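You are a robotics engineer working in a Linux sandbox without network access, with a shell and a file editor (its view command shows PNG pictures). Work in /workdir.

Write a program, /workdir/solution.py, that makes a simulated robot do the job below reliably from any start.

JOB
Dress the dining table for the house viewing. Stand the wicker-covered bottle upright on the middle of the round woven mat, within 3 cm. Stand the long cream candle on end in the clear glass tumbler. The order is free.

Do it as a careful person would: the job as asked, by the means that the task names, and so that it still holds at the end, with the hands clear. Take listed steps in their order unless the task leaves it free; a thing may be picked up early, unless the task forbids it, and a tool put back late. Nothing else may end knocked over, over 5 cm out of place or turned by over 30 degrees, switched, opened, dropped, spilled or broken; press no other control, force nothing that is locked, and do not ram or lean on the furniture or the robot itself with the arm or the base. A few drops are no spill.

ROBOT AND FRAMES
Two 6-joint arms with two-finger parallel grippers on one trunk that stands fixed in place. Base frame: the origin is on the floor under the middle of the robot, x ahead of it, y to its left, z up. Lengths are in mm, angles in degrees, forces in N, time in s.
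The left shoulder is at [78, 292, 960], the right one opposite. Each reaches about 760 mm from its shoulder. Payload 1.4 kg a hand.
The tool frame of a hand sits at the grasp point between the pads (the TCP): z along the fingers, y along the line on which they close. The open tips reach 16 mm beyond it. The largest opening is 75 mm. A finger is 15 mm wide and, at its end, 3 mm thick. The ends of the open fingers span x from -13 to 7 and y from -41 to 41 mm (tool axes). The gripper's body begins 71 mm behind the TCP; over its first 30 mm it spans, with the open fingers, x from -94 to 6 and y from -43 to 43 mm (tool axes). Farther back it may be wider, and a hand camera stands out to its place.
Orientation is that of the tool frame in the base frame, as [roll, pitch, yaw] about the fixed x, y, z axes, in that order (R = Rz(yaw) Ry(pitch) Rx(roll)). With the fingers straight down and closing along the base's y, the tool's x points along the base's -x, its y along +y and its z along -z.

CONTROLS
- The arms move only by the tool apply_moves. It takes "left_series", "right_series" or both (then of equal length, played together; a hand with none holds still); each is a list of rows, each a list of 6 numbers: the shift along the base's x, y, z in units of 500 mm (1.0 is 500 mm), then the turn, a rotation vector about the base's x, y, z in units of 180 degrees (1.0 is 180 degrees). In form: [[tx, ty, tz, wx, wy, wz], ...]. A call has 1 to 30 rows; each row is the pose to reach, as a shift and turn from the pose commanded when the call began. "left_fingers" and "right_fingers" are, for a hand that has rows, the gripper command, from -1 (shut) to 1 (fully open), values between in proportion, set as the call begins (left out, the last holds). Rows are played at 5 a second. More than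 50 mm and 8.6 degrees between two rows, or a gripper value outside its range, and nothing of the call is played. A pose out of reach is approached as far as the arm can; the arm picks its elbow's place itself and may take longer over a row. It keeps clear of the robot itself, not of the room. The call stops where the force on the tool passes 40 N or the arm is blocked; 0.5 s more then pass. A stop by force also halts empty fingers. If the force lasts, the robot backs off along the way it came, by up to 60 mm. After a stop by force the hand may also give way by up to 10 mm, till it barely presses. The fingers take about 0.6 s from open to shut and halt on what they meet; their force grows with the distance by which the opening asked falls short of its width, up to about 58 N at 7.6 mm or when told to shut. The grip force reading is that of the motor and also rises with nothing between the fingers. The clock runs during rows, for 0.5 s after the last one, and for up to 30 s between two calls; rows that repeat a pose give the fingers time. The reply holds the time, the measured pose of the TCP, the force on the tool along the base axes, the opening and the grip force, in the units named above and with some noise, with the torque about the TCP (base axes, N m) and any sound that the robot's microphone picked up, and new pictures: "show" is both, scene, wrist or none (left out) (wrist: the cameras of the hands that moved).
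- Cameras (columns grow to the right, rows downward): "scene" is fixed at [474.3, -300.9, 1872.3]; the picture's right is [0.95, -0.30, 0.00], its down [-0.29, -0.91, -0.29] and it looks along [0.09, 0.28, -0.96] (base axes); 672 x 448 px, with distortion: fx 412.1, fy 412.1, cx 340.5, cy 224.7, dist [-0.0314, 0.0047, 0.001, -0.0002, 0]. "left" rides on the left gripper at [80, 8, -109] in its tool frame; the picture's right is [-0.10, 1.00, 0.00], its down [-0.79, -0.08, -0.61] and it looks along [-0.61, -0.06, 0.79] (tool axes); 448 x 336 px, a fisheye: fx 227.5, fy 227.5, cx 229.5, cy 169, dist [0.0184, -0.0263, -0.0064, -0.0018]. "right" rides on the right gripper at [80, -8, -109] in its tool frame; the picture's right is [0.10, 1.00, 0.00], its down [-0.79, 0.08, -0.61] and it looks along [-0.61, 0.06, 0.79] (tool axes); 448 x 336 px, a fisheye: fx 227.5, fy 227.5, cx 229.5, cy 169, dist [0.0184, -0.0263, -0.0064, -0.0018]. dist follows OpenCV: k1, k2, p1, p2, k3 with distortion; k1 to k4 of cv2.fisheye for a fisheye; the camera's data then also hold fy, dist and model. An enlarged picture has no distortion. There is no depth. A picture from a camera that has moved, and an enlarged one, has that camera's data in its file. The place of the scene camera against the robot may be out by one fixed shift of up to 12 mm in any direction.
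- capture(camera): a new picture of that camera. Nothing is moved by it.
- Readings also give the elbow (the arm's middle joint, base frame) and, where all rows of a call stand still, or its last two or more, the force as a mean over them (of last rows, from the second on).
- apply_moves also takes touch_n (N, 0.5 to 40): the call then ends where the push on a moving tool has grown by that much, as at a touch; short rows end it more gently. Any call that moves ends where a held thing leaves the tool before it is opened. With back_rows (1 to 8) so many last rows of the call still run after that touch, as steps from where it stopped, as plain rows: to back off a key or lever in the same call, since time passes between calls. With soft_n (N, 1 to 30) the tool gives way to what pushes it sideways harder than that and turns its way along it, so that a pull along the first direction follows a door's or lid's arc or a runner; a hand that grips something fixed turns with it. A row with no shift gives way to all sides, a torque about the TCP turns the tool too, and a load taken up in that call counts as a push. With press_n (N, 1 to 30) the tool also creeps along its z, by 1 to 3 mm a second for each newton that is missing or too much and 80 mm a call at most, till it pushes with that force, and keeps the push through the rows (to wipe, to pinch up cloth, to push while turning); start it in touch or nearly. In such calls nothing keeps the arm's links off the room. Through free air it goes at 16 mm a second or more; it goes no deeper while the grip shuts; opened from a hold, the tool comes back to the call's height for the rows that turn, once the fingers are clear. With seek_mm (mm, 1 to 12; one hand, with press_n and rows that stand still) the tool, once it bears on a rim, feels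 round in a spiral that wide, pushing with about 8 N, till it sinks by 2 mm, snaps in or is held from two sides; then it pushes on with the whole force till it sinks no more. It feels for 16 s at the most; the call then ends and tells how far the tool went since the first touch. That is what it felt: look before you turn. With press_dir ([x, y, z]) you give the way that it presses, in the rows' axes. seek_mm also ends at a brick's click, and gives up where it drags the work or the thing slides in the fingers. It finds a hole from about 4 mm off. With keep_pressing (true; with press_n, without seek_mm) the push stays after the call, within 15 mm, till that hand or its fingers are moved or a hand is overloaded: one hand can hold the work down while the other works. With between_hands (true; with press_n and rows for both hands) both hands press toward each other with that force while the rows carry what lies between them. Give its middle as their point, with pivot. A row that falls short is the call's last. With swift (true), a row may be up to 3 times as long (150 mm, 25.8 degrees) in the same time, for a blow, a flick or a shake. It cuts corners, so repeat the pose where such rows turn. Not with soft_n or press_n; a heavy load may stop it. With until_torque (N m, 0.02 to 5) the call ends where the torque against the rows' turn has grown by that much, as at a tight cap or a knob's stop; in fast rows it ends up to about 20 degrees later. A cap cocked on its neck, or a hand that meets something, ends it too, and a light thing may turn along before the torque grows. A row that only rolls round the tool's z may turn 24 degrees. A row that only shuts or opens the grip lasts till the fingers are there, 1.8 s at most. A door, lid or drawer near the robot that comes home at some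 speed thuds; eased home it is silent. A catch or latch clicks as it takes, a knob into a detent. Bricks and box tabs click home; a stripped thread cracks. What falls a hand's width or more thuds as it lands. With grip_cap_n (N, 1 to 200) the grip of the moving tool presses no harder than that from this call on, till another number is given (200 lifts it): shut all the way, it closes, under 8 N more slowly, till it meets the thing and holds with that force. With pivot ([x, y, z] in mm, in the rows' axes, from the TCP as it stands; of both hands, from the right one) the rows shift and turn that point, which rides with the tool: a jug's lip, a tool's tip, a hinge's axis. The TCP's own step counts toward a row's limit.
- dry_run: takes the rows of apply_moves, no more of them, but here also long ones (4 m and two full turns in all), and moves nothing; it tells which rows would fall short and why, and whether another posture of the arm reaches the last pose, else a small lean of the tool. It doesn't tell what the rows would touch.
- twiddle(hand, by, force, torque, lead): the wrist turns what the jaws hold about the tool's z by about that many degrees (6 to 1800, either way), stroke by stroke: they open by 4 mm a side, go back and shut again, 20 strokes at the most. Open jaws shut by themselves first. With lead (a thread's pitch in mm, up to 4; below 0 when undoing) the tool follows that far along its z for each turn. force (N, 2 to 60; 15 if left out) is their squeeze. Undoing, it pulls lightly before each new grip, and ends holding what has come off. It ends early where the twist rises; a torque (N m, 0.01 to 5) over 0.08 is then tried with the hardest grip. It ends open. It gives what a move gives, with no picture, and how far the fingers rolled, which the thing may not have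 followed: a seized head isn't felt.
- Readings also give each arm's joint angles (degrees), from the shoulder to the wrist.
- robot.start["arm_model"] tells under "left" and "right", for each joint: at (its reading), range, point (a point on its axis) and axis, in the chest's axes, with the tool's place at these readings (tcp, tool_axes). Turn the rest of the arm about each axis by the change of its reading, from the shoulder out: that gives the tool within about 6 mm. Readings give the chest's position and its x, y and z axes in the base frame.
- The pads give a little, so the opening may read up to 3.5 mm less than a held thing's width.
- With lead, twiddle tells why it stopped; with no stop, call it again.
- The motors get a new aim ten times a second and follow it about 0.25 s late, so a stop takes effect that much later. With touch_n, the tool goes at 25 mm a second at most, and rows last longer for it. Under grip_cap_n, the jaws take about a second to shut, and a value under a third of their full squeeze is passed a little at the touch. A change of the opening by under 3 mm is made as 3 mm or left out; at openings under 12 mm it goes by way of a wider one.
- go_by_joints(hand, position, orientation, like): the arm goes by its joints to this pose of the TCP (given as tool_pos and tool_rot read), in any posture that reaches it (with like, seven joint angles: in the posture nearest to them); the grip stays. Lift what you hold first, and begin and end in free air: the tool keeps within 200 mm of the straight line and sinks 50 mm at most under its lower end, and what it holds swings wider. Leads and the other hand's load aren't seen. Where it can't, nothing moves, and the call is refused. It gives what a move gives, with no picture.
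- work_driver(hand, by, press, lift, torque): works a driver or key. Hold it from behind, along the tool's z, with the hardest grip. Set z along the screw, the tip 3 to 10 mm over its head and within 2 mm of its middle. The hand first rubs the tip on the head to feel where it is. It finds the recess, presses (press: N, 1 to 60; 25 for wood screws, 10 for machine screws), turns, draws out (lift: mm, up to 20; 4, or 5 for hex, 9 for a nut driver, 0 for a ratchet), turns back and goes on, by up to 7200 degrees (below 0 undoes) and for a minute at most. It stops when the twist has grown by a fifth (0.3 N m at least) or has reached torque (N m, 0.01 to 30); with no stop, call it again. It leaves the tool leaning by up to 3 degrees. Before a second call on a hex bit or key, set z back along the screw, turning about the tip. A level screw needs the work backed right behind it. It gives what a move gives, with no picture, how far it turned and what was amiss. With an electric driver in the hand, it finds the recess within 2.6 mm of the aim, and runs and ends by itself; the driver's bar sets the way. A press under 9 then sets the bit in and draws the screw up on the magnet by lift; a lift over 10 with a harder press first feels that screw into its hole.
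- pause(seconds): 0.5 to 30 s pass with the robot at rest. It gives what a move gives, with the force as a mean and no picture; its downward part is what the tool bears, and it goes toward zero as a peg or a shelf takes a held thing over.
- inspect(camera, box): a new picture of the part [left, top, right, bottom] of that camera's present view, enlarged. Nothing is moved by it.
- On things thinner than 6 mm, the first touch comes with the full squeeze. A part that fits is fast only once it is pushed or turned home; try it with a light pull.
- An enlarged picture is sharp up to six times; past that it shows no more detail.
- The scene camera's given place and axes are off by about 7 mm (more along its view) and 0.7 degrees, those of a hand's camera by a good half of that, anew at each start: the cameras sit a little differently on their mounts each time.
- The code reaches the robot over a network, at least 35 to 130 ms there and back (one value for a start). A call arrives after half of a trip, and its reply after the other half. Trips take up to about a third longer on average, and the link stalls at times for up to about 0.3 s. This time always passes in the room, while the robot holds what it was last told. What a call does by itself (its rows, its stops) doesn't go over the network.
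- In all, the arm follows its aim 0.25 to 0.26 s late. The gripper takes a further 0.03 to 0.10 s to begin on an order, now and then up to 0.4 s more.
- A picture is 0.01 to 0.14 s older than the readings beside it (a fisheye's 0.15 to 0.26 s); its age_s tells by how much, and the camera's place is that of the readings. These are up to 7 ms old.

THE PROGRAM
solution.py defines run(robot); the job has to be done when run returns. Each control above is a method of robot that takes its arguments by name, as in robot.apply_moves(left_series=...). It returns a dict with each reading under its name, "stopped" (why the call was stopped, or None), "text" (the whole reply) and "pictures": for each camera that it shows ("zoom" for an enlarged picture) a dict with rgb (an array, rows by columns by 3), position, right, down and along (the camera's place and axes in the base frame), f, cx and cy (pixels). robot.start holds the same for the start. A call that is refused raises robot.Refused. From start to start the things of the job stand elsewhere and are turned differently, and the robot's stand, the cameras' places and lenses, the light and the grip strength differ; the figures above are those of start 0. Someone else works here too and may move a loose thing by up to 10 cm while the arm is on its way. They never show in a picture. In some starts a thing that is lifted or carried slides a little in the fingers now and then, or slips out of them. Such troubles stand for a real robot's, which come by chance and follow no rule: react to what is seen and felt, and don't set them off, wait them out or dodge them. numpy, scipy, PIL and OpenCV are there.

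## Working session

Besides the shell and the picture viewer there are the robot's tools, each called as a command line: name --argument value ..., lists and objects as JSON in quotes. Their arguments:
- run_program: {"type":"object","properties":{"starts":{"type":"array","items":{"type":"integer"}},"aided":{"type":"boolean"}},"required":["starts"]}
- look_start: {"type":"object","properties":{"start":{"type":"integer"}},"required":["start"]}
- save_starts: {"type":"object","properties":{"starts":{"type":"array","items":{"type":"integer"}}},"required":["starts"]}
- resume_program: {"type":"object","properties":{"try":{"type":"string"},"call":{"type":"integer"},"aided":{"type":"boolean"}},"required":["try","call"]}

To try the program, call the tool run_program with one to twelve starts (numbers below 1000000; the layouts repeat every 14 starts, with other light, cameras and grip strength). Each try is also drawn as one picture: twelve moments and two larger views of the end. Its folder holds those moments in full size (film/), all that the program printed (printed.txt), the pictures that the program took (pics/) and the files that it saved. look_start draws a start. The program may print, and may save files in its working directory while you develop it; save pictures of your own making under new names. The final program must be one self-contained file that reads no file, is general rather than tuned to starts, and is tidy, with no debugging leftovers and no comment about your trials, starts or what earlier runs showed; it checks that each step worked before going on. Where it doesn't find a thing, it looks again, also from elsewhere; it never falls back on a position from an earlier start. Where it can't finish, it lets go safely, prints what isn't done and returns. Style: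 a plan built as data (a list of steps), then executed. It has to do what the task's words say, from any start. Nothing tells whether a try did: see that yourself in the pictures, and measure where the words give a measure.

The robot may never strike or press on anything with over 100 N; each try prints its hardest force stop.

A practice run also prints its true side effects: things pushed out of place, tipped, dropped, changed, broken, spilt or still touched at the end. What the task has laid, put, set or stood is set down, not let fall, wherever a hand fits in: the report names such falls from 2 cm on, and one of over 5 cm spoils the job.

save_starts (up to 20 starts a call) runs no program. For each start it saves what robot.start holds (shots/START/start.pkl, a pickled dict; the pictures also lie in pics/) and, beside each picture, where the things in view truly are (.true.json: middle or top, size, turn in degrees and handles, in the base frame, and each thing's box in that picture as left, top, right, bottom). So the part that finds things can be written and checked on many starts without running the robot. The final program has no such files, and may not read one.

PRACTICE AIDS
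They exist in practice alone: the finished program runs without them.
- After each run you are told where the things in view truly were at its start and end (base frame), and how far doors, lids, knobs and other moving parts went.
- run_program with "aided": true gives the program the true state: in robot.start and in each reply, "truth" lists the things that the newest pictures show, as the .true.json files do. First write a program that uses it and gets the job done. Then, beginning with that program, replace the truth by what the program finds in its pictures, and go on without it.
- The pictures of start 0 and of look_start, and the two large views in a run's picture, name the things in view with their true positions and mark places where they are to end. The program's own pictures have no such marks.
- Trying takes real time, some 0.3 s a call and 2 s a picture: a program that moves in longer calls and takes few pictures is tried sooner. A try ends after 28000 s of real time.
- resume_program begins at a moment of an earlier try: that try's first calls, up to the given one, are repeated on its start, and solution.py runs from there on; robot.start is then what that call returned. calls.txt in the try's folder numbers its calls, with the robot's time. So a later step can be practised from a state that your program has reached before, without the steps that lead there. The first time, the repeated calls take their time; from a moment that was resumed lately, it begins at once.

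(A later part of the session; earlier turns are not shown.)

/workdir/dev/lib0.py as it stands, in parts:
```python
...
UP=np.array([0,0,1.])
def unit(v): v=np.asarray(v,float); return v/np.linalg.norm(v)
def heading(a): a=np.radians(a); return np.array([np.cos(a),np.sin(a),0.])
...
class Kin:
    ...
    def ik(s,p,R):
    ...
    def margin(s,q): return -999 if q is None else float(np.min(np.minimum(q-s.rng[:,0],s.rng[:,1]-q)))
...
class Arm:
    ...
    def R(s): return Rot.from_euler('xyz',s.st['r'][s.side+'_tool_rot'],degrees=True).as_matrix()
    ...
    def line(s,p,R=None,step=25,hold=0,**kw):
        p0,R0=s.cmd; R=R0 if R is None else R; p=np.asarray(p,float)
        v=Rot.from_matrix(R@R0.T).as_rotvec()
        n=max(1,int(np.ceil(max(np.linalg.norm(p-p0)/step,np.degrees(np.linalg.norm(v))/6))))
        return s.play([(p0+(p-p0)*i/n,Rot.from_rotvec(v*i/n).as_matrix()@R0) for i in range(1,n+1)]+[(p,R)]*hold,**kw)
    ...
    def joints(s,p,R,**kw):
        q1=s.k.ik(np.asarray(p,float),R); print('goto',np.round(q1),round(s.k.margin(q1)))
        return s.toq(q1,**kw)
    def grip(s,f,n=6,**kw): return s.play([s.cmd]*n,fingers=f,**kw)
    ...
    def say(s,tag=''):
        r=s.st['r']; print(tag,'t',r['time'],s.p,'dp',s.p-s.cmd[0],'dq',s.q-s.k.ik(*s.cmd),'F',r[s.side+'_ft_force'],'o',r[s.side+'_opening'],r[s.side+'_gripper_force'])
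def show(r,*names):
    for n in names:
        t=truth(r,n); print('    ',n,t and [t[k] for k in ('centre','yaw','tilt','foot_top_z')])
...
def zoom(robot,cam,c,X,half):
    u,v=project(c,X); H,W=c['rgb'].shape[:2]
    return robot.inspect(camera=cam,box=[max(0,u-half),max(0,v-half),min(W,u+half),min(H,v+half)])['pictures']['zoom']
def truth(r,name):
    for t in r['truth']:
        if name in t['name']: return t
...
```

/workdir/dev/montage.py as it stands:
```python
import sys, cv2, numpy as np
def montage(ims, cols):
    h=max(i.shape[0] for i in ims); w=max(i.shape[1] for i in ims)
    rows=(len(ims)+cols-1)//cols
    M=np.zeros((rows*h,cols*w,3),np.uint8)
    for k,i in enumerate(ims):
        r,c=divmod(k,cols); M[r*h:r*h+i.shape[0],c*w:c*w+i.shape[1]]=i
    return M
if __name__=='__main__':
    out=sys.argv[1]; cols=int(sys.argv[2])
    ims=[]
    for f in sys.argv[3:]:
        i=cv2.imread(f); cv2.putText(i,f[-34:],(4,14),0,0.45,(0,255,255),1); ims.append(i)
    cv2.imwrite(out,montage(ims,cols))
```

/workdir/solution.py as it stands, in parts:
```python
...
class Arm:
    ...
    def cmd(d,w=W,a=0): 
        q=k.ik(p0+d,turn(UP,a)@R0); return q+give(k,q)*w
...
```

```bash
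cd /workdir && python3 - <<'E'
import cv2,sys
sys.path.insert(0,'dev')
from montage import montage
ims=[cv2.imread(f'runs/{r}/film.png')[600:,:640] for r in ('005_start5','011_start0','013_start11','010_start6')]
cv2.imwrite('dev/m1.png',montage(ims,2))
E
cat > dev/e8.py <<'E'
def frame(x,z): return np.column_stack([x,np.cross(z,x),z])
def run(robot):
    st={'r':robot.start}; A=Arm(robot,'left',st); k=A.k
    sc=robot.start['pictures']['scene']
    t=truth(robot.start,'candle'); u=heading(t['yaw']); foot=np.array(t['centre'])-120*u
    T=np.array(truth(robot.start,'tumbler')['centre'])
    S=135; tau=np.radians(30)
    z=-UP*np.cos(tau)-u*np.sin(tau); x=u*np.cos(tau)-UP*np.sin(tau); R=frame(x,z)
    g=foot+S*u; g[2]=768
    r=A.joints(g+[0,0,90],R,fingers=0.3,show='both'); A.say()
    t=truth(r,'candle'); u=heading(t['yaw']); foot=np.array(t['centre'])-120*u; g=foot+S*u; g[2]=768
    r=A.line(g+[0,0,30],R,step=10,show='wrist'); A.say()
    r=A.line(g+[0,0,-30],R,step=4,touch_n=6); A.say('touch'); print(r['text'][:150])
    r=A.grip(-1,show='both'); A.say('grip'); show(r,'candle')
    r=A.line(A.p+[0,0,40],step=8,show='both'); A.say('lift'); show(r,'candle')
    best=None
    for az in range(-180,180,10):
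        zz=heading(az)*np.cos(tau)-UP*np.sin(tau); xx=UP*np.cos(tau)+heading(az)*np.sin(tau); Rp=frame(xx,zz)
        m=min(k.margin(k.ik(np.array([T[0],T[1],h]),Rp)) for h in (765+S,870+S))
        if m>0: print(az,round(m),end='; ')
        if best is None or m>best[0]: best=(m,Rp)
    Rp=best[1]
    r=A.line(A.p+[-40,0,160],step=20)
    r=A.joints([T[0],T[1],875+S],Rp,step=20,show='both'); A.say('hover'); show(r,'candle','tumbler')
    zoom(robot,'scene',sc,A.p+[0,0,-40],60)
    for i in range(3):
        c=truth(st['r'],'candle'); T=np.array(truth(st['r'],'tumbler')['centre'])
        tl=np.radians(c['tilt']); ax=heading(c['yaw'])*abs(np.cos(tl))*np.sign(np.cos(tl))+UP*np.sin(tl)
        print('axis',ax*100)
        d=T-np.array(c['centre']); d[2]=0
        r=A.line(A.cmd[0]+d,Rot.from_rotvec(np.cross(ax,UP)).as_matrix()@A.cmd[1],step=4,hold=1,show='scene'); A.say('fix'); show(r,'candle')
    r=A.line(A.cmd[0]+[0,0,-85],step=8,show='both'); A.say('in'); show(r,'candle')
    zoom(robot,'scene',sc,A.p+[0,0,-40],60)
    for i in range(12):
        r=A.line(A.cmd[0]+[0,0,-4],step=2); A.say('down'); show(r,'candle')
        if truth(r,'candle')['foot_top_z'][0]<758 or r['left_ft_force'][2]>5.5: break
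    r=A.grip(-0.3); show(r,'candle')
    r=A.grip(0.6); show(r,'candle')
    d=A.R[:,2]*[1,1,0]
    r=A.line(A.cmd[0]-unit(d)*60,step=8,show='both'); show(r,'candle','tumbler')
    zoom(robot,'scene',sc,T+[0,0,60],60)
E
cat dev/lib0.py dev/e8.py > solution.py
```

```text
(no output)
```

View /workdir/dev/m1.png

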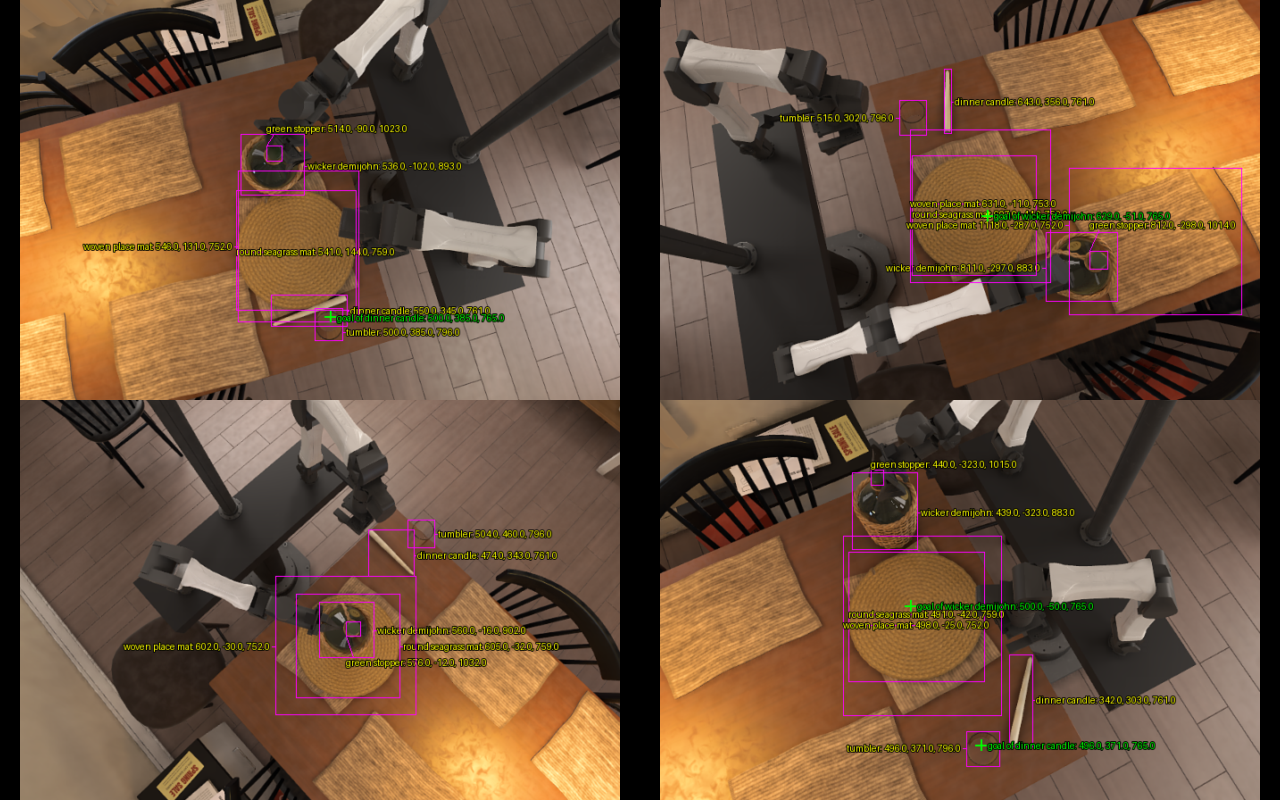

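run_program --starts '[9]' --aided true

```text
start 9: the program ran to its end; ended at 43 s after 28 calls; force stops 0; side effects: none; picture: runs/014_start9/film.png
truly, at the start (base frame, mm): wicker demijohn middle [447.0, -392.0, 883.0], turned 152.0 degrees; round seagrass mat middle [541.0, -42.0, 759.0], turned -91.0 degrees; dinner candle middle [493.0, 290.0, 761.0], turned -176.0 degrees; tumbler middle [535.0, 403.0, 796.0], turned -79.0 degrees; green stopper middle [446.0, -393.0, 1014.0], turned 152.0 degrees; padded stool middle [115.0, -625.0, 331.0], turned -98.0 degrees; woven place mat middle [548.0, -24.0, 752.0], its own corners [[408.0, -252.0, 753.0], [689.0, -232.0, 753.0], [689.0, 198.0, 753.0], [382.0, 169.0, 753.0]], 94% lying open
truly, at the end (base frame, mm): wicker demijohn middle [447.0, -392.0, 883.0], turned 152.0 degrees; round seagrass mat middle [541.0, -42.0, 759.0], turned -91.0 degrees; dinner candle middle [537.0, 402.0, 882.0], turned -97.0 degrees; tumbler middle [535.0, 403.0, 796.0], turned -79.0 degrees; green stopper middle [446.0, -393.0, 1014.0], turned 152.0 degrees; woven place mat middle [548.0, -24.0, 752.0], its own corners [[408.0, -252.0, 753.0], [689.0, -232.0, 753.0], [689.0, 198.0, 753.0], [382.0, 169.0, 753.0]], 94% lying open; padded stool middle [115.0, -625.0, 331.0], turned -98.0 degrees; woven place mat middle [942.0, 319.0, 752.0], its own corners [[719.0, 496.0, 753.0], [712.0, 159.0, 753.0], [1158.0, 148.0, 753.0], [1164.0, 485.0, 754.0]], 100% lying open
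.5 58.2
     candle [[534.0, 403.0, 982.0], 1.0, 90, [861.0, 1103.0]]
in t 25.4 [527.7 391.1 926.2] dp [-0.3  2.1  1.2] dq [-0.4 -1.5  1.3 -1.7 -1.5 -1.4] F [-1.0, 0.4, 1.6] o 15.5 57.9
     candle [[535.0, 402.0, 906.0], 35.0, 90, [785.0, 1026.0]]
down t 26.5 [528.3 391.1 921.5] dp [0.3 2.1 0.5] dq [-0.4 -1.3  1.2 -1.6 -1.5 -1.4] F [-1.5, 0.3, 0.8] o 15.5 57.8
     candle [[536.0, 402.0, 901.0], 37.0, 90, [780.0, 1022.0]]
down t 27.5 [527.  391.  917.3] dp [-1.   2.   0.3] dq [-0.4 -1.4  1.5 -1.7 -1.5 -1.4] F [-4.1, 1.6, 1.7] o 15.5 58.2
     candle [[534.0, 402.0, 897.0], 25.0, 90, [776.0, 1018.0]]
down t 28.5 [527.5 391.2 914.1] dp [-0.5  2.2  1.1] dq [-0.4 -1.4  1.3 -1.6 -1.5 -1.4] F [-0.8, -0.5, 1.6] o 15.5 58.5
     candle [[535.0, 402.0, 894.0], 32.0, 90, [773.0, 1014.0]]
down t 29.5 [527.1 391.  909. ] dp [-0.9  2.   0. ] dq [-0.4 -1.4  1.5 -1.9 -1.5 -1.3] F [0.3, -0.6, 1.0] o 15.5 58.0
     candle [[535.0, 402.0, 889.0], 33.0, 90, [768.0, 1009.0]]
down t 30.5 [527.3 390.9 905. ] dp [-0.7  1.9  0. ] dq [-0.4 -1.3  1.4 -1.8 -1.5 -1.3] F [-0.5, 0.6, 0.5] o 15.5 58.1
     candle [[535.0, 402.0, 884.0], 21.0, 90, [764.0, 1005.0]]
down t 31.5 [527.5 391.3 902.9] dp [-0.5  2.3  1.9] dq [-0.4 -1.6  1.5 -1.7 -1.4 -1.3] F [-1.7, 1.4, 2.1] o 15.5 58.2
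     candle [[535.0, 402.0, 883.0], 24.0, 90, [762.0, 1003.0]]
down t 32.5 [527.7 391.2 902.5] dp [-0.3  2.2  5.5] dq [-0.3 -1.8  1.3 -1.4 -0.8 -1.3] F [-2.6, 1.4, 3.1] o 15.5 58.0
     candle [[535.0, 402.0, 883.0], -79.0, 91, [762.0, 1003.0]]
down t 33.5 [527.9 391.7 902.4] dp [-0.1  2.7  9.4] dq [-0.3 -1.9  1.2 -1.1 -0.3 -1.3] F [-2.4, 0.3, 2.9] o 15.5 58.0
     candle [[536.0, 402.0, 882.0], -94.0, 91, [762.0, 1003.0]]
down t 34.5 [528.2 391.5 902. ] dp [ 0.2  2.5 13. ] dq [-0.3 -2.2  1.  -0.8  0.3 -1.4] F [-1.4, -0.7, 3.7] o 15.5 58.2
     candle [[536.0, 402.0, 882.0], -94.0, 92, [761.0, 1003.0]]
down t 35.5 [528.7 391.2 901.8] dp [ 0.7  2.2 16.8] dq [-0.2 -2.4  0.9 -0.6  0.8 -1.5] F [-1.6, 0.1, 5.0] o 15.5 57.9
     candle [[537.0, 401.0, 882.0], -95.0, 92, [761.0, 1003.0]]
down t 36.5 [528.9 390.9 901.5] dp [ 0.9  1.9 20.5] dq [-0.2 -2.7  1.  -0.4  1.4 -1.7] F [-1.2, -1.5, 5.7] o 15.5 58.5
     candle [[537.0, 401.0, 882.0], -92.0, 92, [761.0, 1003.0]]
     candle [[537.0, 402.0, 882.0], -97.0, 92, [761.0, 1003.0]]
     candle [[537.0, 402.0, 882.0], -97.0, 92, [761.0, 1003.0]]
     candle [[537.0, 402.0, 882.0], -97.0, 92, [761.0, 1003.0]]
     tumbler [[535.0, 403.0, 796.0], -79.0, 0, [750.0, 842.0]]
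```

```bash
cd /workdir && head -24 $(ls -d runs/* | tail -1)/printed.txt | cut -c1-220
```

```text
goto [  2.  21. 111.  18.  93.   5.] 64
 t 2.8 [478.4 286.1 863.3] dp [ 0.4 -2.9  5.3] dq [ 0.2 -0.7 -0.2  0.5 -0.4  0.4] F [0.6, -0.7, 2.2] o 48.8 0.0
 t 4.6 [480.6 286.8 803.4] dp [ 2.6 -2.2  5.4] dq [ 0.1 -0.5 -0.5  0.7 -0.4  0.3] F [-1.8, -1.2, 2.0] o 48.8 0.0
STOPPED stopped in row 10 (left hand): the force on the tool changed by as much as was asked; the commanded pose now lies on the row's line, as far along as the tool got
touch t 7.2 [478.7 286.6 773.9] dp [0. 0. 0.] dq [-0.   0.  -0.   0.1 -0.   0. ] F [0.0, 0.6, 0.9] o 48.8 0.1
time: 7.2
left_tool_pos: [478.7, 286.6, 773.9]
left_tool_rot: [-179.6, 29.9, -175.9]
left_ft_force: [0.0, 0.6, 0.9]
left_ft_torque: [-0.03, 0.04, 0.03
grip t 9.4 [479.3 287.7 773.7] dp [ 0.6  1.1 -0.2] dq [-0.1  0.   0.1 -0.3  0.1 -0.1] F [2.6, 1.1, 0.1] o 15.5 58.4
     candle [[493.0, 289.0, 761.0], -176.0, 0, [750.0, 772.0]]
lift t 11.1 [472.7 288.8 803.5] dp [ -6.6   1.1 -10.2] dq [ 0.   0.9  0.9 -0.3  0.2 -0. ] F [-0.6, -0.7, -4.7] o 15.5 57.4
     candle [[486.0, 290.0, 790.0], -176.0, 2, [775.0, 805.0]]
-60 11; -50 12; 70 4; 80 23; goto [  8.  41.  69.  66. 150. -95.] 22
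hover t 18.5 [ 532.4  406.2 1007.6] dp [-2.6  3.2 -2.4] dq [-0.5 -1.4  1.9 -1.7 -1.5 -0.9] F [1.6, -1.5, 0.1] o 15.5 58.2
     candle [[537.0, 415.0, 986.0], 57.0, 84, [864.0, 1107.0]]
     tumbler [[535.0, 403.0, 796.0], -79.0, 0, [750.0, 842.0]]
axis [ 5.7  8.8 99.5]
fix t 20.3 [ 532.3  393.9 1010.9] dp [-0.7  2.9  0.9] dq [-0.4 -1.4  1.4 -1.7 -1.5 -1.7] F [-0.8, 0.4, 0.4] o 15.5 57.9
     candle [[539.0, 404.0, 990.0], 20.0, 90, [869.0, 1110.0]]
axis [  0.   0. 100.]
fix t 21.5 [ 528.9  393.6 1005.3] dp [-0.1  3.6 -4.7] dq [-0.5 -0.7  1.2 -1.8 -1.5 -1.8] F [2.5, -0.1, 0.2] o 15.5 57.5
     candle [[536.0, 404.0, 984.0], 3.0, 90, [863.0, 1105.0]]
```

```bash
cd /workdir; ls; ls dev runs shots | head -100; cat dev/lib0.py
```

```text
dev
pics
runs
shots
solution.py
start0
dev:
e1.py
e2.py
e3.py
e4.py
e5.py
e6.py
e7.py
e8.py
lib0.py
m1.png
m2.png
m3.png
montage.py
v.py

runs:
002_start4
003_start4
004_start5
005_start5
006_start5
007_start5
008_start11
008_start19
008_start6
009_start6
010_start6
011_start0
011_start11
011_start5
012_start11
013_start11
013_start5
014_start9

shots:
0
1
10
11
12
13
14
15
16
17
18
19
2
3
4
5
6
7
8
9
import numpy as np, cv2, pickle
from scipy.spatial.transform import Rotation as Rot
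UP=np.array([0,0,1.])
def unit(v): v=np.asarray(v,float); return v/np.linalg.norm(v)
def heading(a): a=np.radians(a); return np.array([np.cos(a),np.sin(a),0.])
def turn(axis,deg): return Rot.from_rotvec(unit(axis)*np.radians(deg)).as_matrix()
def aim(az,dip,roll=0):
    z=heading(az)*np.cos(np.radians(dip))-UP*np.sin(np.radians(dip)); y=heading(az+90)
    return np.column_stack([np.cross(y,z),y,z])@turn(UP,roll)
class Kin:
    def __init__(s,m,chest):
        P=np.array(m['point'])+chest; A=np.array(m['axis']); at=np.array(m['at'])
        s.base=np.array([P[0,0],P[0,1],P[1,2]]); s.off=np.linalg.norm((P[1]-P[0])[:2])
        s.l1=np.linalg.norm(P[3]-P[1]); s.l2=np.linalg.norm(P[4]-P[3])
        d4=np.cross(A[4],A[5]); s.l3=abs((P[5]-P[4])@d4)
        tcp=np.array(m['tcp'])+chest
        w=P[5]+A[5]*((P[6]-P[5])@A[5]); s.tool=np.array(m['tool_axes'])@(tcp-w)
        out=np.cross(A[1],UP); f=P[4]-P[3]
        s.bend=at[1]+at[3]-np.degrees(np.arctan2(f@out,f[2]))
        s.sign=A[0,2]
        s.rng=np.array(m['range'])[[0,1,3,4,5,6]]
    def ik(s,p,R):
        w=p-R@s.tool-s.base; az=np.degrees(np.arctan2(w[1],w[0]))
        o,l=heading(az),heading(az+90); z=R[:,2]
        p4=np.arctan2(z@o,z[2])%(2*np.pi); side=np.degrees(np.arcsin(np.clip(z@l,-1,1)))
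        r=np.hypot(w[0],w[1])-s.off-s.l3*np.sin(p4); h=w[2]-s.l3*np.cos(p4)
        c=(r*r+h*h-s.l1**2-s.l2**2)/(2*s.l1*s.l2)
        if abs(c)>1: return None
        e=np.arccos(c); q2=np.degrees(np.arctan2(r,h)-np.arctan2(s.l2*np.sin(e),s.l1+s.l2*np.cos(e)))
        q3=np.degrees(e)+s.bend; q4=np.degrees(p4)-q2-q3
        x0=o*np.cos(p4)-UP*np.sin(p4); q6=np.degrees(np.arctan2(np.cross(x0,R[:,0])@z,x0@R[:,0]))
        return np.array([s.sign*az,q2,q3,q4,90-s.sign*side,s.sign*q6])
    def fk(s,q,links=False):
        az=s.sign*q[0]; o,l=heading(az),heading(az+90)
        d=lambda a:o*np.sin(np.radians(a))+UP*np.cos(np.radians(a))
        sh=s.base+s.off*o; el=sh+s.l1*d(q[1]); j4=el+s.l2*d(q[1]+q[2]-s.bend); p4=q[1]+q[2]+q[3]
        w=j4+s.l3*d(p4); side=np.radians(s.sign*(90-q[4])); z=d(p4)*np.cos(side)+l*np.sin(side)
        x=turn(z,s.sign*q[5])@d(p4+90); R=np.column_stack([x,np.cross(z,x),z])
        if links: return np.array([sh,el,j4,w,w+R@s.tool]),R
        return w+R@s.tool,R
    def margin(s,q): return -999 if q is None else float(np.min(np.minimum(q-s.rng[:,0],s.rng[:,1]-q)))
np.set_printoptions(suppress=True,linewidth=200,precision=1)
class Arm:
    def __init__(s,robot,side,st):
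        s.robot=robot; s.side=side; s.st=st
        s.k=Kin(robot.start['arm_model'][side],np.array(robot.start['chest position']))
        s.cmd=(s.p,s.R); s.log=[]
    @property
    def p(s): return np.array(s.st['r'][s.side+'_tool_pos'])
    @property
    def R(s): return Rot.from_euler('xyz',s.st['r'][s.side+'_tool_rot'],degrees=True).as_matrix()
    @property
    def q(s): return np.array(s.st['r'][s.side+'_joint angles'])[[0,1,3,4,5,6]]
    def play(s,poses,fingers=None,**kw):
        for i in range(0,len(poses),30):
            p0,R0=s.cmd
            ch=poses[i:i+30]
            rows=[list((p-p0)/500)+list(Rot.from_matrix(R@R0.T).as_rotvec()/np.pi) for p,R in ch]
            a={s.side+'_series':rows}
            if fingers is not None: a[s.side+'_fingers']=fingers
            k=dict(kw)
            if i+30<len(poses): k.pop('show',None)
            r=s.robot.apply_moves(**a,**k); s.st['r']=r
            s.cmd=ch[-1]
            if r['stopped']: print('STOPPED',r['stopped']); s.cmd=(s.p,s.R); break
        return r
    def line(s,p,R=None,step=25,hold=0,**kw):
        p0,R0=s.cmd; R=R0 if R is None else R; p=np.asarray(p,float)
        v=Rot.from_matrix(R@R0.T).as_rotvec()
        n=max(1,int(np.ceil(max(np.linalg.norm(p-p0)/step,np.degrees(np.linalg.norm(v))/6))))
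        return s.play([(p0+(p-p0)*i/n,Rot.from_rotvec(v*i/n).as_matrix()@R0) for i in range(1,n+1)]+[(p,R)]*hold,**kw)
    def toq(s,q1,step=30,hold=0,**kw):
        q0=s.k.ik(*s.cmd); n=1
        while True:
            P=[s.k.fk(q0+(q1-q0)*i/n) for i in range(n+1)]
            if all(np.linalg.norm(a[0]-b[0])<step and Rot.from_matrix(a[1]@b[1].T).magnitude()<np.radians(6) for a,b in zip(P,P[1:])): break
            n+=1
        return s.play(P[1:]+[P[-1]]*hold,**kw)
    def joints(s,p,R,**kw):
        q1=s.k.ik(np.asarray(p,float),R); print('goto',np.round(q1),round(s.k.margin(q1)))
        return s.toq(q1,**kw)
    def grip(s,f,n=6,**kw): return s.play([s.cmd]*n,fingers=f,**kw)
    def wait(s,t=1): s.st['r']=s.robot.pause(seconds=t)
    def say(s,tag=''):
        r=s.st['r']; print(tag,'t',r['time'],s.p,'dp',s.p-s.cmd[0],'dq',s.q-s.k.ik(*s.cmd),'F',r[s.side+'_ft_force'],'o',r[s.side+'_opening'],r[s.side+'_gripper_force'])
def show(r,*names):
    for n in names:
        t=truth(r,n); print('    ',n,t and [t[k] for k in ('centre','yaw','tilt','foot_top_z')])
def project(c,X):
    d=np.asarray(X,float)-c['position']; x,y,z=d@c['right'],d@c['down'],d@c['along']
    if c.get('model')=='fisheye':
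        r=np.hypot(x,y)+1e-9; t=np.arctan2(r,z); k=c['dist']; g=t*(1+k[0]*t**2+k[1]*t**4+k[2]*t**6+k[3]*t**8)/r
        u,v=x*g,y*g
    else:
        u,v=x/z,y/z
        if 'dist' in c:
            k1,k2,p1,p2,k3=c['dist']; r2=u*u+v*v; g=1+k1*r2+k2*r2**2+k3*r2**3
            u,v=u*g+2*p1*u*v+p2*(r2+2*u*u),v*g+p1*(r2+2*v*v)+2*p2*u*v
    return np.stack([c['cx']+c['f']*u,c['cy']+c.get('fy',c['f'])*v],-1)
def zoom(robot,cam,c,X,half):
    u,v=project(c,X); H,W=c['rgb'].shape[:2]
    return robot.inspect(camera=cam,box=[max(0,u-half),max(0,v-half),min(W,u+half),min(H,v+half)])['pictures']['zoom']
def truth(r,name):
    for t in r['truth']:
        if name in t['name']: return t
KS=np.array([80,80,80,18,10,10.])
def give(k,q):
    z=k.fk(q)[0][2]
    return np.array([(k.fk(q+0.1*e)[0][2]-z)/np.radians(0.1)/1000 for e in np.eye(6)])/KS*57.3
def playq(A,qs,**kw): return A.play([A.k.fk(q) for q in qs],**kw)
```

```bash
cd /workdir; cat dev/e7.py; echo ------; cat dev/e8.py; cat dev/v.py dev/montage.py
```

```text
def run(robot):
    st={'r':robot.start}; A=Arm(robot,'right',st); k=A.k
    b=np.array(truth(robot.start,'stopper')['centre']); b[2]=984; home=b.copy()
    m=np.array(truth(robot.start,'seagrass')['centre'])
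    A.line([A.p[0]-40,A.p[1],1010],aim(0,60))
    W=13.0
    def cmd(d,w=W,a=0): 
        q=k.ik(p0+d,turn(UP,a)@R0); return q+give(k,q)*w
    def seg(a,b,n,wa=W,wb=W,aa=0,ab=0): 
        a=np.array(a,float);b=np.array(b,float)
        return [cmd(a+(b-a)*t,wa+(wb-wa)*t,aa+(ab-aa)*t) for t in np.arange(1,n+1)/n]
    az=lambda p:np.degrees(np.arctan2(p[1]+300,p[0]-60))
    for it in range(6):
        r=robot.capture(camera='scene')
        b=np.array(truth(r,'stopper')['centre']); b[2]-=30
        R=aim(az(b),10); g=b-R[:,2]*1
        A.line(g-R[:,2]*70,R); 
        b=np.array(truth(st['r'],'stopper')['centre']); b[2]-=30; g=b-R[:,2]*1
        A.line(g-R[:,2]*50,R); 
        A.line(g,R,step=8,hold=2); A.line(A.cmd[0]+g-A.p,step=8,hold=1)
        A.grip(-1); A.say('grip'); t0=truth(st['r'],'stopper'),truth(st['r'],'demi')
        p0,R0=A.p,A.R
        on=np.linalg.norm((b-m)[:2])<100
        tgt=home if on else m
        d=tgt-b; d[2]=0; a=az(tgt)-az(b); H=np.array([0,0,28. if on else 40.]); e=d+[0,0,-14 if on else 10]
        qs=seg([0,0,0],[0,0,0],5,0,W)+seg([0,0,0],H,3)+seg(H,H+d,12,W,W,0,a)+seg(H+d,e,4,W,W,a,a)+seg(e,e,5,W,0,a,a)
        kw={'touch_n':40} if it%2 else {}
        r=playq(A,qs+qs[-1:],**kw); A.say('moved')
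        A.grip(1); show(st['r'],'demi','stopper','seagrass')
        if r['stopped']: A.cmd=(A.p,A.R)
        A.line(A.p-A.R[:,2]*70,step=12)
------
def frame(x,z): return np.column_stack([x,np.cross(z,x),z])
def run(robot):
    st={'r':robot.start}; A=Arm(robot,'left',st); k=A.k
    sc=robot.start['pictures']['scene']
    t=truth(robot.start,'candle'); u=heading(t['yaw']); foot=np.array(t['centre'])-120*u
    T=np.array(truth(robot.start,'tumbler')['centre'])
    S=135; tau=np.radians(30)
    z=-UP*np.cos(tau)-u*np.sin(tau); x=u*np.cos(tau)-UP*np.sin(tau); R=frame(x,z)
    g=foot+S*u; g[2]=768
    r=A.joints(g+[0,0,90],R,fingers=0.3,show='both'); A.say()
    t=truth(r,'candle'); u=heading(t['yaw']); foot=np.array(t['centre'])-120*u; g=foot+S*u; g[2]=768
    r=A.line(g+[0,0,30],R,step=10,show='wrist'); A.say()
    r=A.line(g+[0,0,-30],R,step=4,touch_n=6); A.say('touch'); print(r['text'][:150])
    r=A.grip(-1,show='both'); A.say('grip'); show(r,'candle')
    r=A.line(A.p+[0,0,40],step=8,show='both'); A.say('lift'); show(r,'candle')
    best=None
    for az in range(-180,180,10):
        zz=heading(az)*np.cos(tau)-UP*np.sin(tau); xx=UP*np.cos(tau)+heading(az)*np.sin(tau); Rp=frame(xx,zz)
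        m=min(k.margin(k.ik(np.array([T[0],T[1],h]),Rp)) for h in (765+S,870+S))
        if m>0: print(az,round(m),end='; ')
        if best is None or m>best[0]: best=(m,Rp)
    Rp=best[1]
    r=A.line(A.p+[-40,0,160],step=20)
    r=A.joints([T[0],T[1],875+S],Rp,step=20,show='both'); A.say('hover'); show(r,'candle','tumbler')
    zoom(robot,'scene',sc,A.p+[0,0,-40],60)
    for i in range(3):
        c=truth(st['r'],'candle'); T=np.array(truth(st['r'],'tumbler')['centre'])
        tl=np.radians(c['tilt']); ax=heading(c['yaw'])*abs(np.cos(tl))*np.sign(np.cos(tl))+UP*np.sin(tl)
        print('axis',ax*100)
        d=T-np.array(c['centre']); d[2]=0
        r=A.line(A.cmd[0]+d,Rot.from_rotvec(np.cross(ax,UP)).as_matrix()@A.cmd[1],step=4,hold=1,show='scene'); A.say('fix'); show(r,'candle')
    r=A.line(A.cmd[0]+[0,0,-85],step=8,show='both'); A.say('in'); show(r,'candle')
    zoom(robot,'scene',sc,A.p+[0,0,-40],60)
    for i in range(12):
        r=A.line(A.cmd[0]+[0,0,-4],step=2); A.say('down'); show(r,'candle')
        if truth(r,'candle')['foot_top_z'][0]<758 or r['left_ft_force'][2]>5.5: break
    r=A.grip(-0.3); show(r,'candle')
    r=A.grip(0.6); show(r,'candle')
    d=A.R[:,2]*[1,1,0]
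    r=A.line(A.cmd[0]-unit(d)*60,step=8,show='both'); show(r,'candle','tumbler')
    zoom(robot,'scene',sc,T+[0,0,60],60)
import json, cv2, numpy as np, sys
sys.path.insert(0,'/workdir/dev')
from montage import montage
def load(path):
    c=json.load(open(path.replace('.png','.json')))
    c={k:(np.array(v) if isinstance(v,list) else v) for k,v in c.items()}
    c['rgb']=cv2.imread(path)[:,:,::-1].copy(); return c
import sys, cv2, numpy as np
def montage(ims, cols):
    h=max(i.shape[0] for i in ims); w=max(i.shape[1] for i in ims)
    rows=(len(ims)+cols-1)//cols
    M=np.zeros((rows*h,cols*w,3),np.uint8)
    for k,i in enumerate(ims):
        r,c=divmod(k,cols); M[r*h:r*h+i.shape[0],c*w:c*w+i.shape[1]]=i
    return M
if __name__=='__main__':
    out=sys.argv[1]; cols=int(sys.argv[2])
    ims=[]
    for f in sys.argv[3:]:
        i=cv2.imread(f); cv2.putText(i,f[-34:],(4,14),0,0.45,(0,255,255),1); ims.append(i)
    cv2.imwrite(out,montage(ims,cols))
```

```bash
cd /workdir; ls runs/014_start9/pics | grep png; ls shots/0 shots/0/pics; cat shots/0/pics/000_scene.true.json | head -c 2500; python3 dev/montage.py dev/m1.png 3 $(for i in 0 1 2 3 4 5; do echo shots/$i/pics/000_scene.png; done)
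```

```text
000_left.png
000_right.png
000_scene.png
001_left.png
001_scene.png
002_left.png
004_left.png
004_scene.png
005_left.png
005_scene.png
007_left.png
007_scene.png
008_zoom.png
009_scene.png
010_scene.png
011_scene.png
012_left.png
012_scene.png
013_zoom.png
029_left.png
029_scene.png
030_zoom.png
shots/0:
pics
start.pkl

shots/0/pics:
000_left.json
000_left.png
000_left.true.json
000_right.json
000_right.png
000_right.true.json
000_scene.json
000_scene.png
000_scene.true.json
{"time_s": 0.0, "things": [{"name": "wicker demijohn", "centre": [649.0, -340.0, 883.0], "size": [170.0, 172.0, 266.0], "yaw": -90.0, "tilt": 0, "foot_top_z": [750.0, 1016.0], "box": [375, 298, 454, 380]}, {"name": "round seagrass mat", "centre": [607.0, -44.0, 759.0], "size": [380.0, 380.0, 6.0], "yaw": -90.0, "tilt": 0, "foot_top_z": [756.0, 762.0], "box": [282, 174, 421, 308]}, {"name": "dinner candle", "centre": [643.0, 356.0, 761.0], "size": [241.0, 21.0, 22.0], "yaw": 73.0, "tilt": 0, "foot_top_z": [750.0, 772.0], "box": [318, 77, 326, 149]}, {"name": "tumbler", "centre": [515.0, 302.0, 796.0], "size": [80.0, 78.0, 92.0], "yaw": 102.0, "tilt": 0, "foot_top_z": [750.0, 842.0], "box": [268, 112, 298, 151]}, {"name": "green stopper", "centre": [650.0, -340.0, 1014.0], "size": [40.0, 40.0, 28.0], "yaw": -90.0, "tilt": 0, "foot_top_z": [1000.0, 1028.0], "box": [414, 326, 434, 348]}]}
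```

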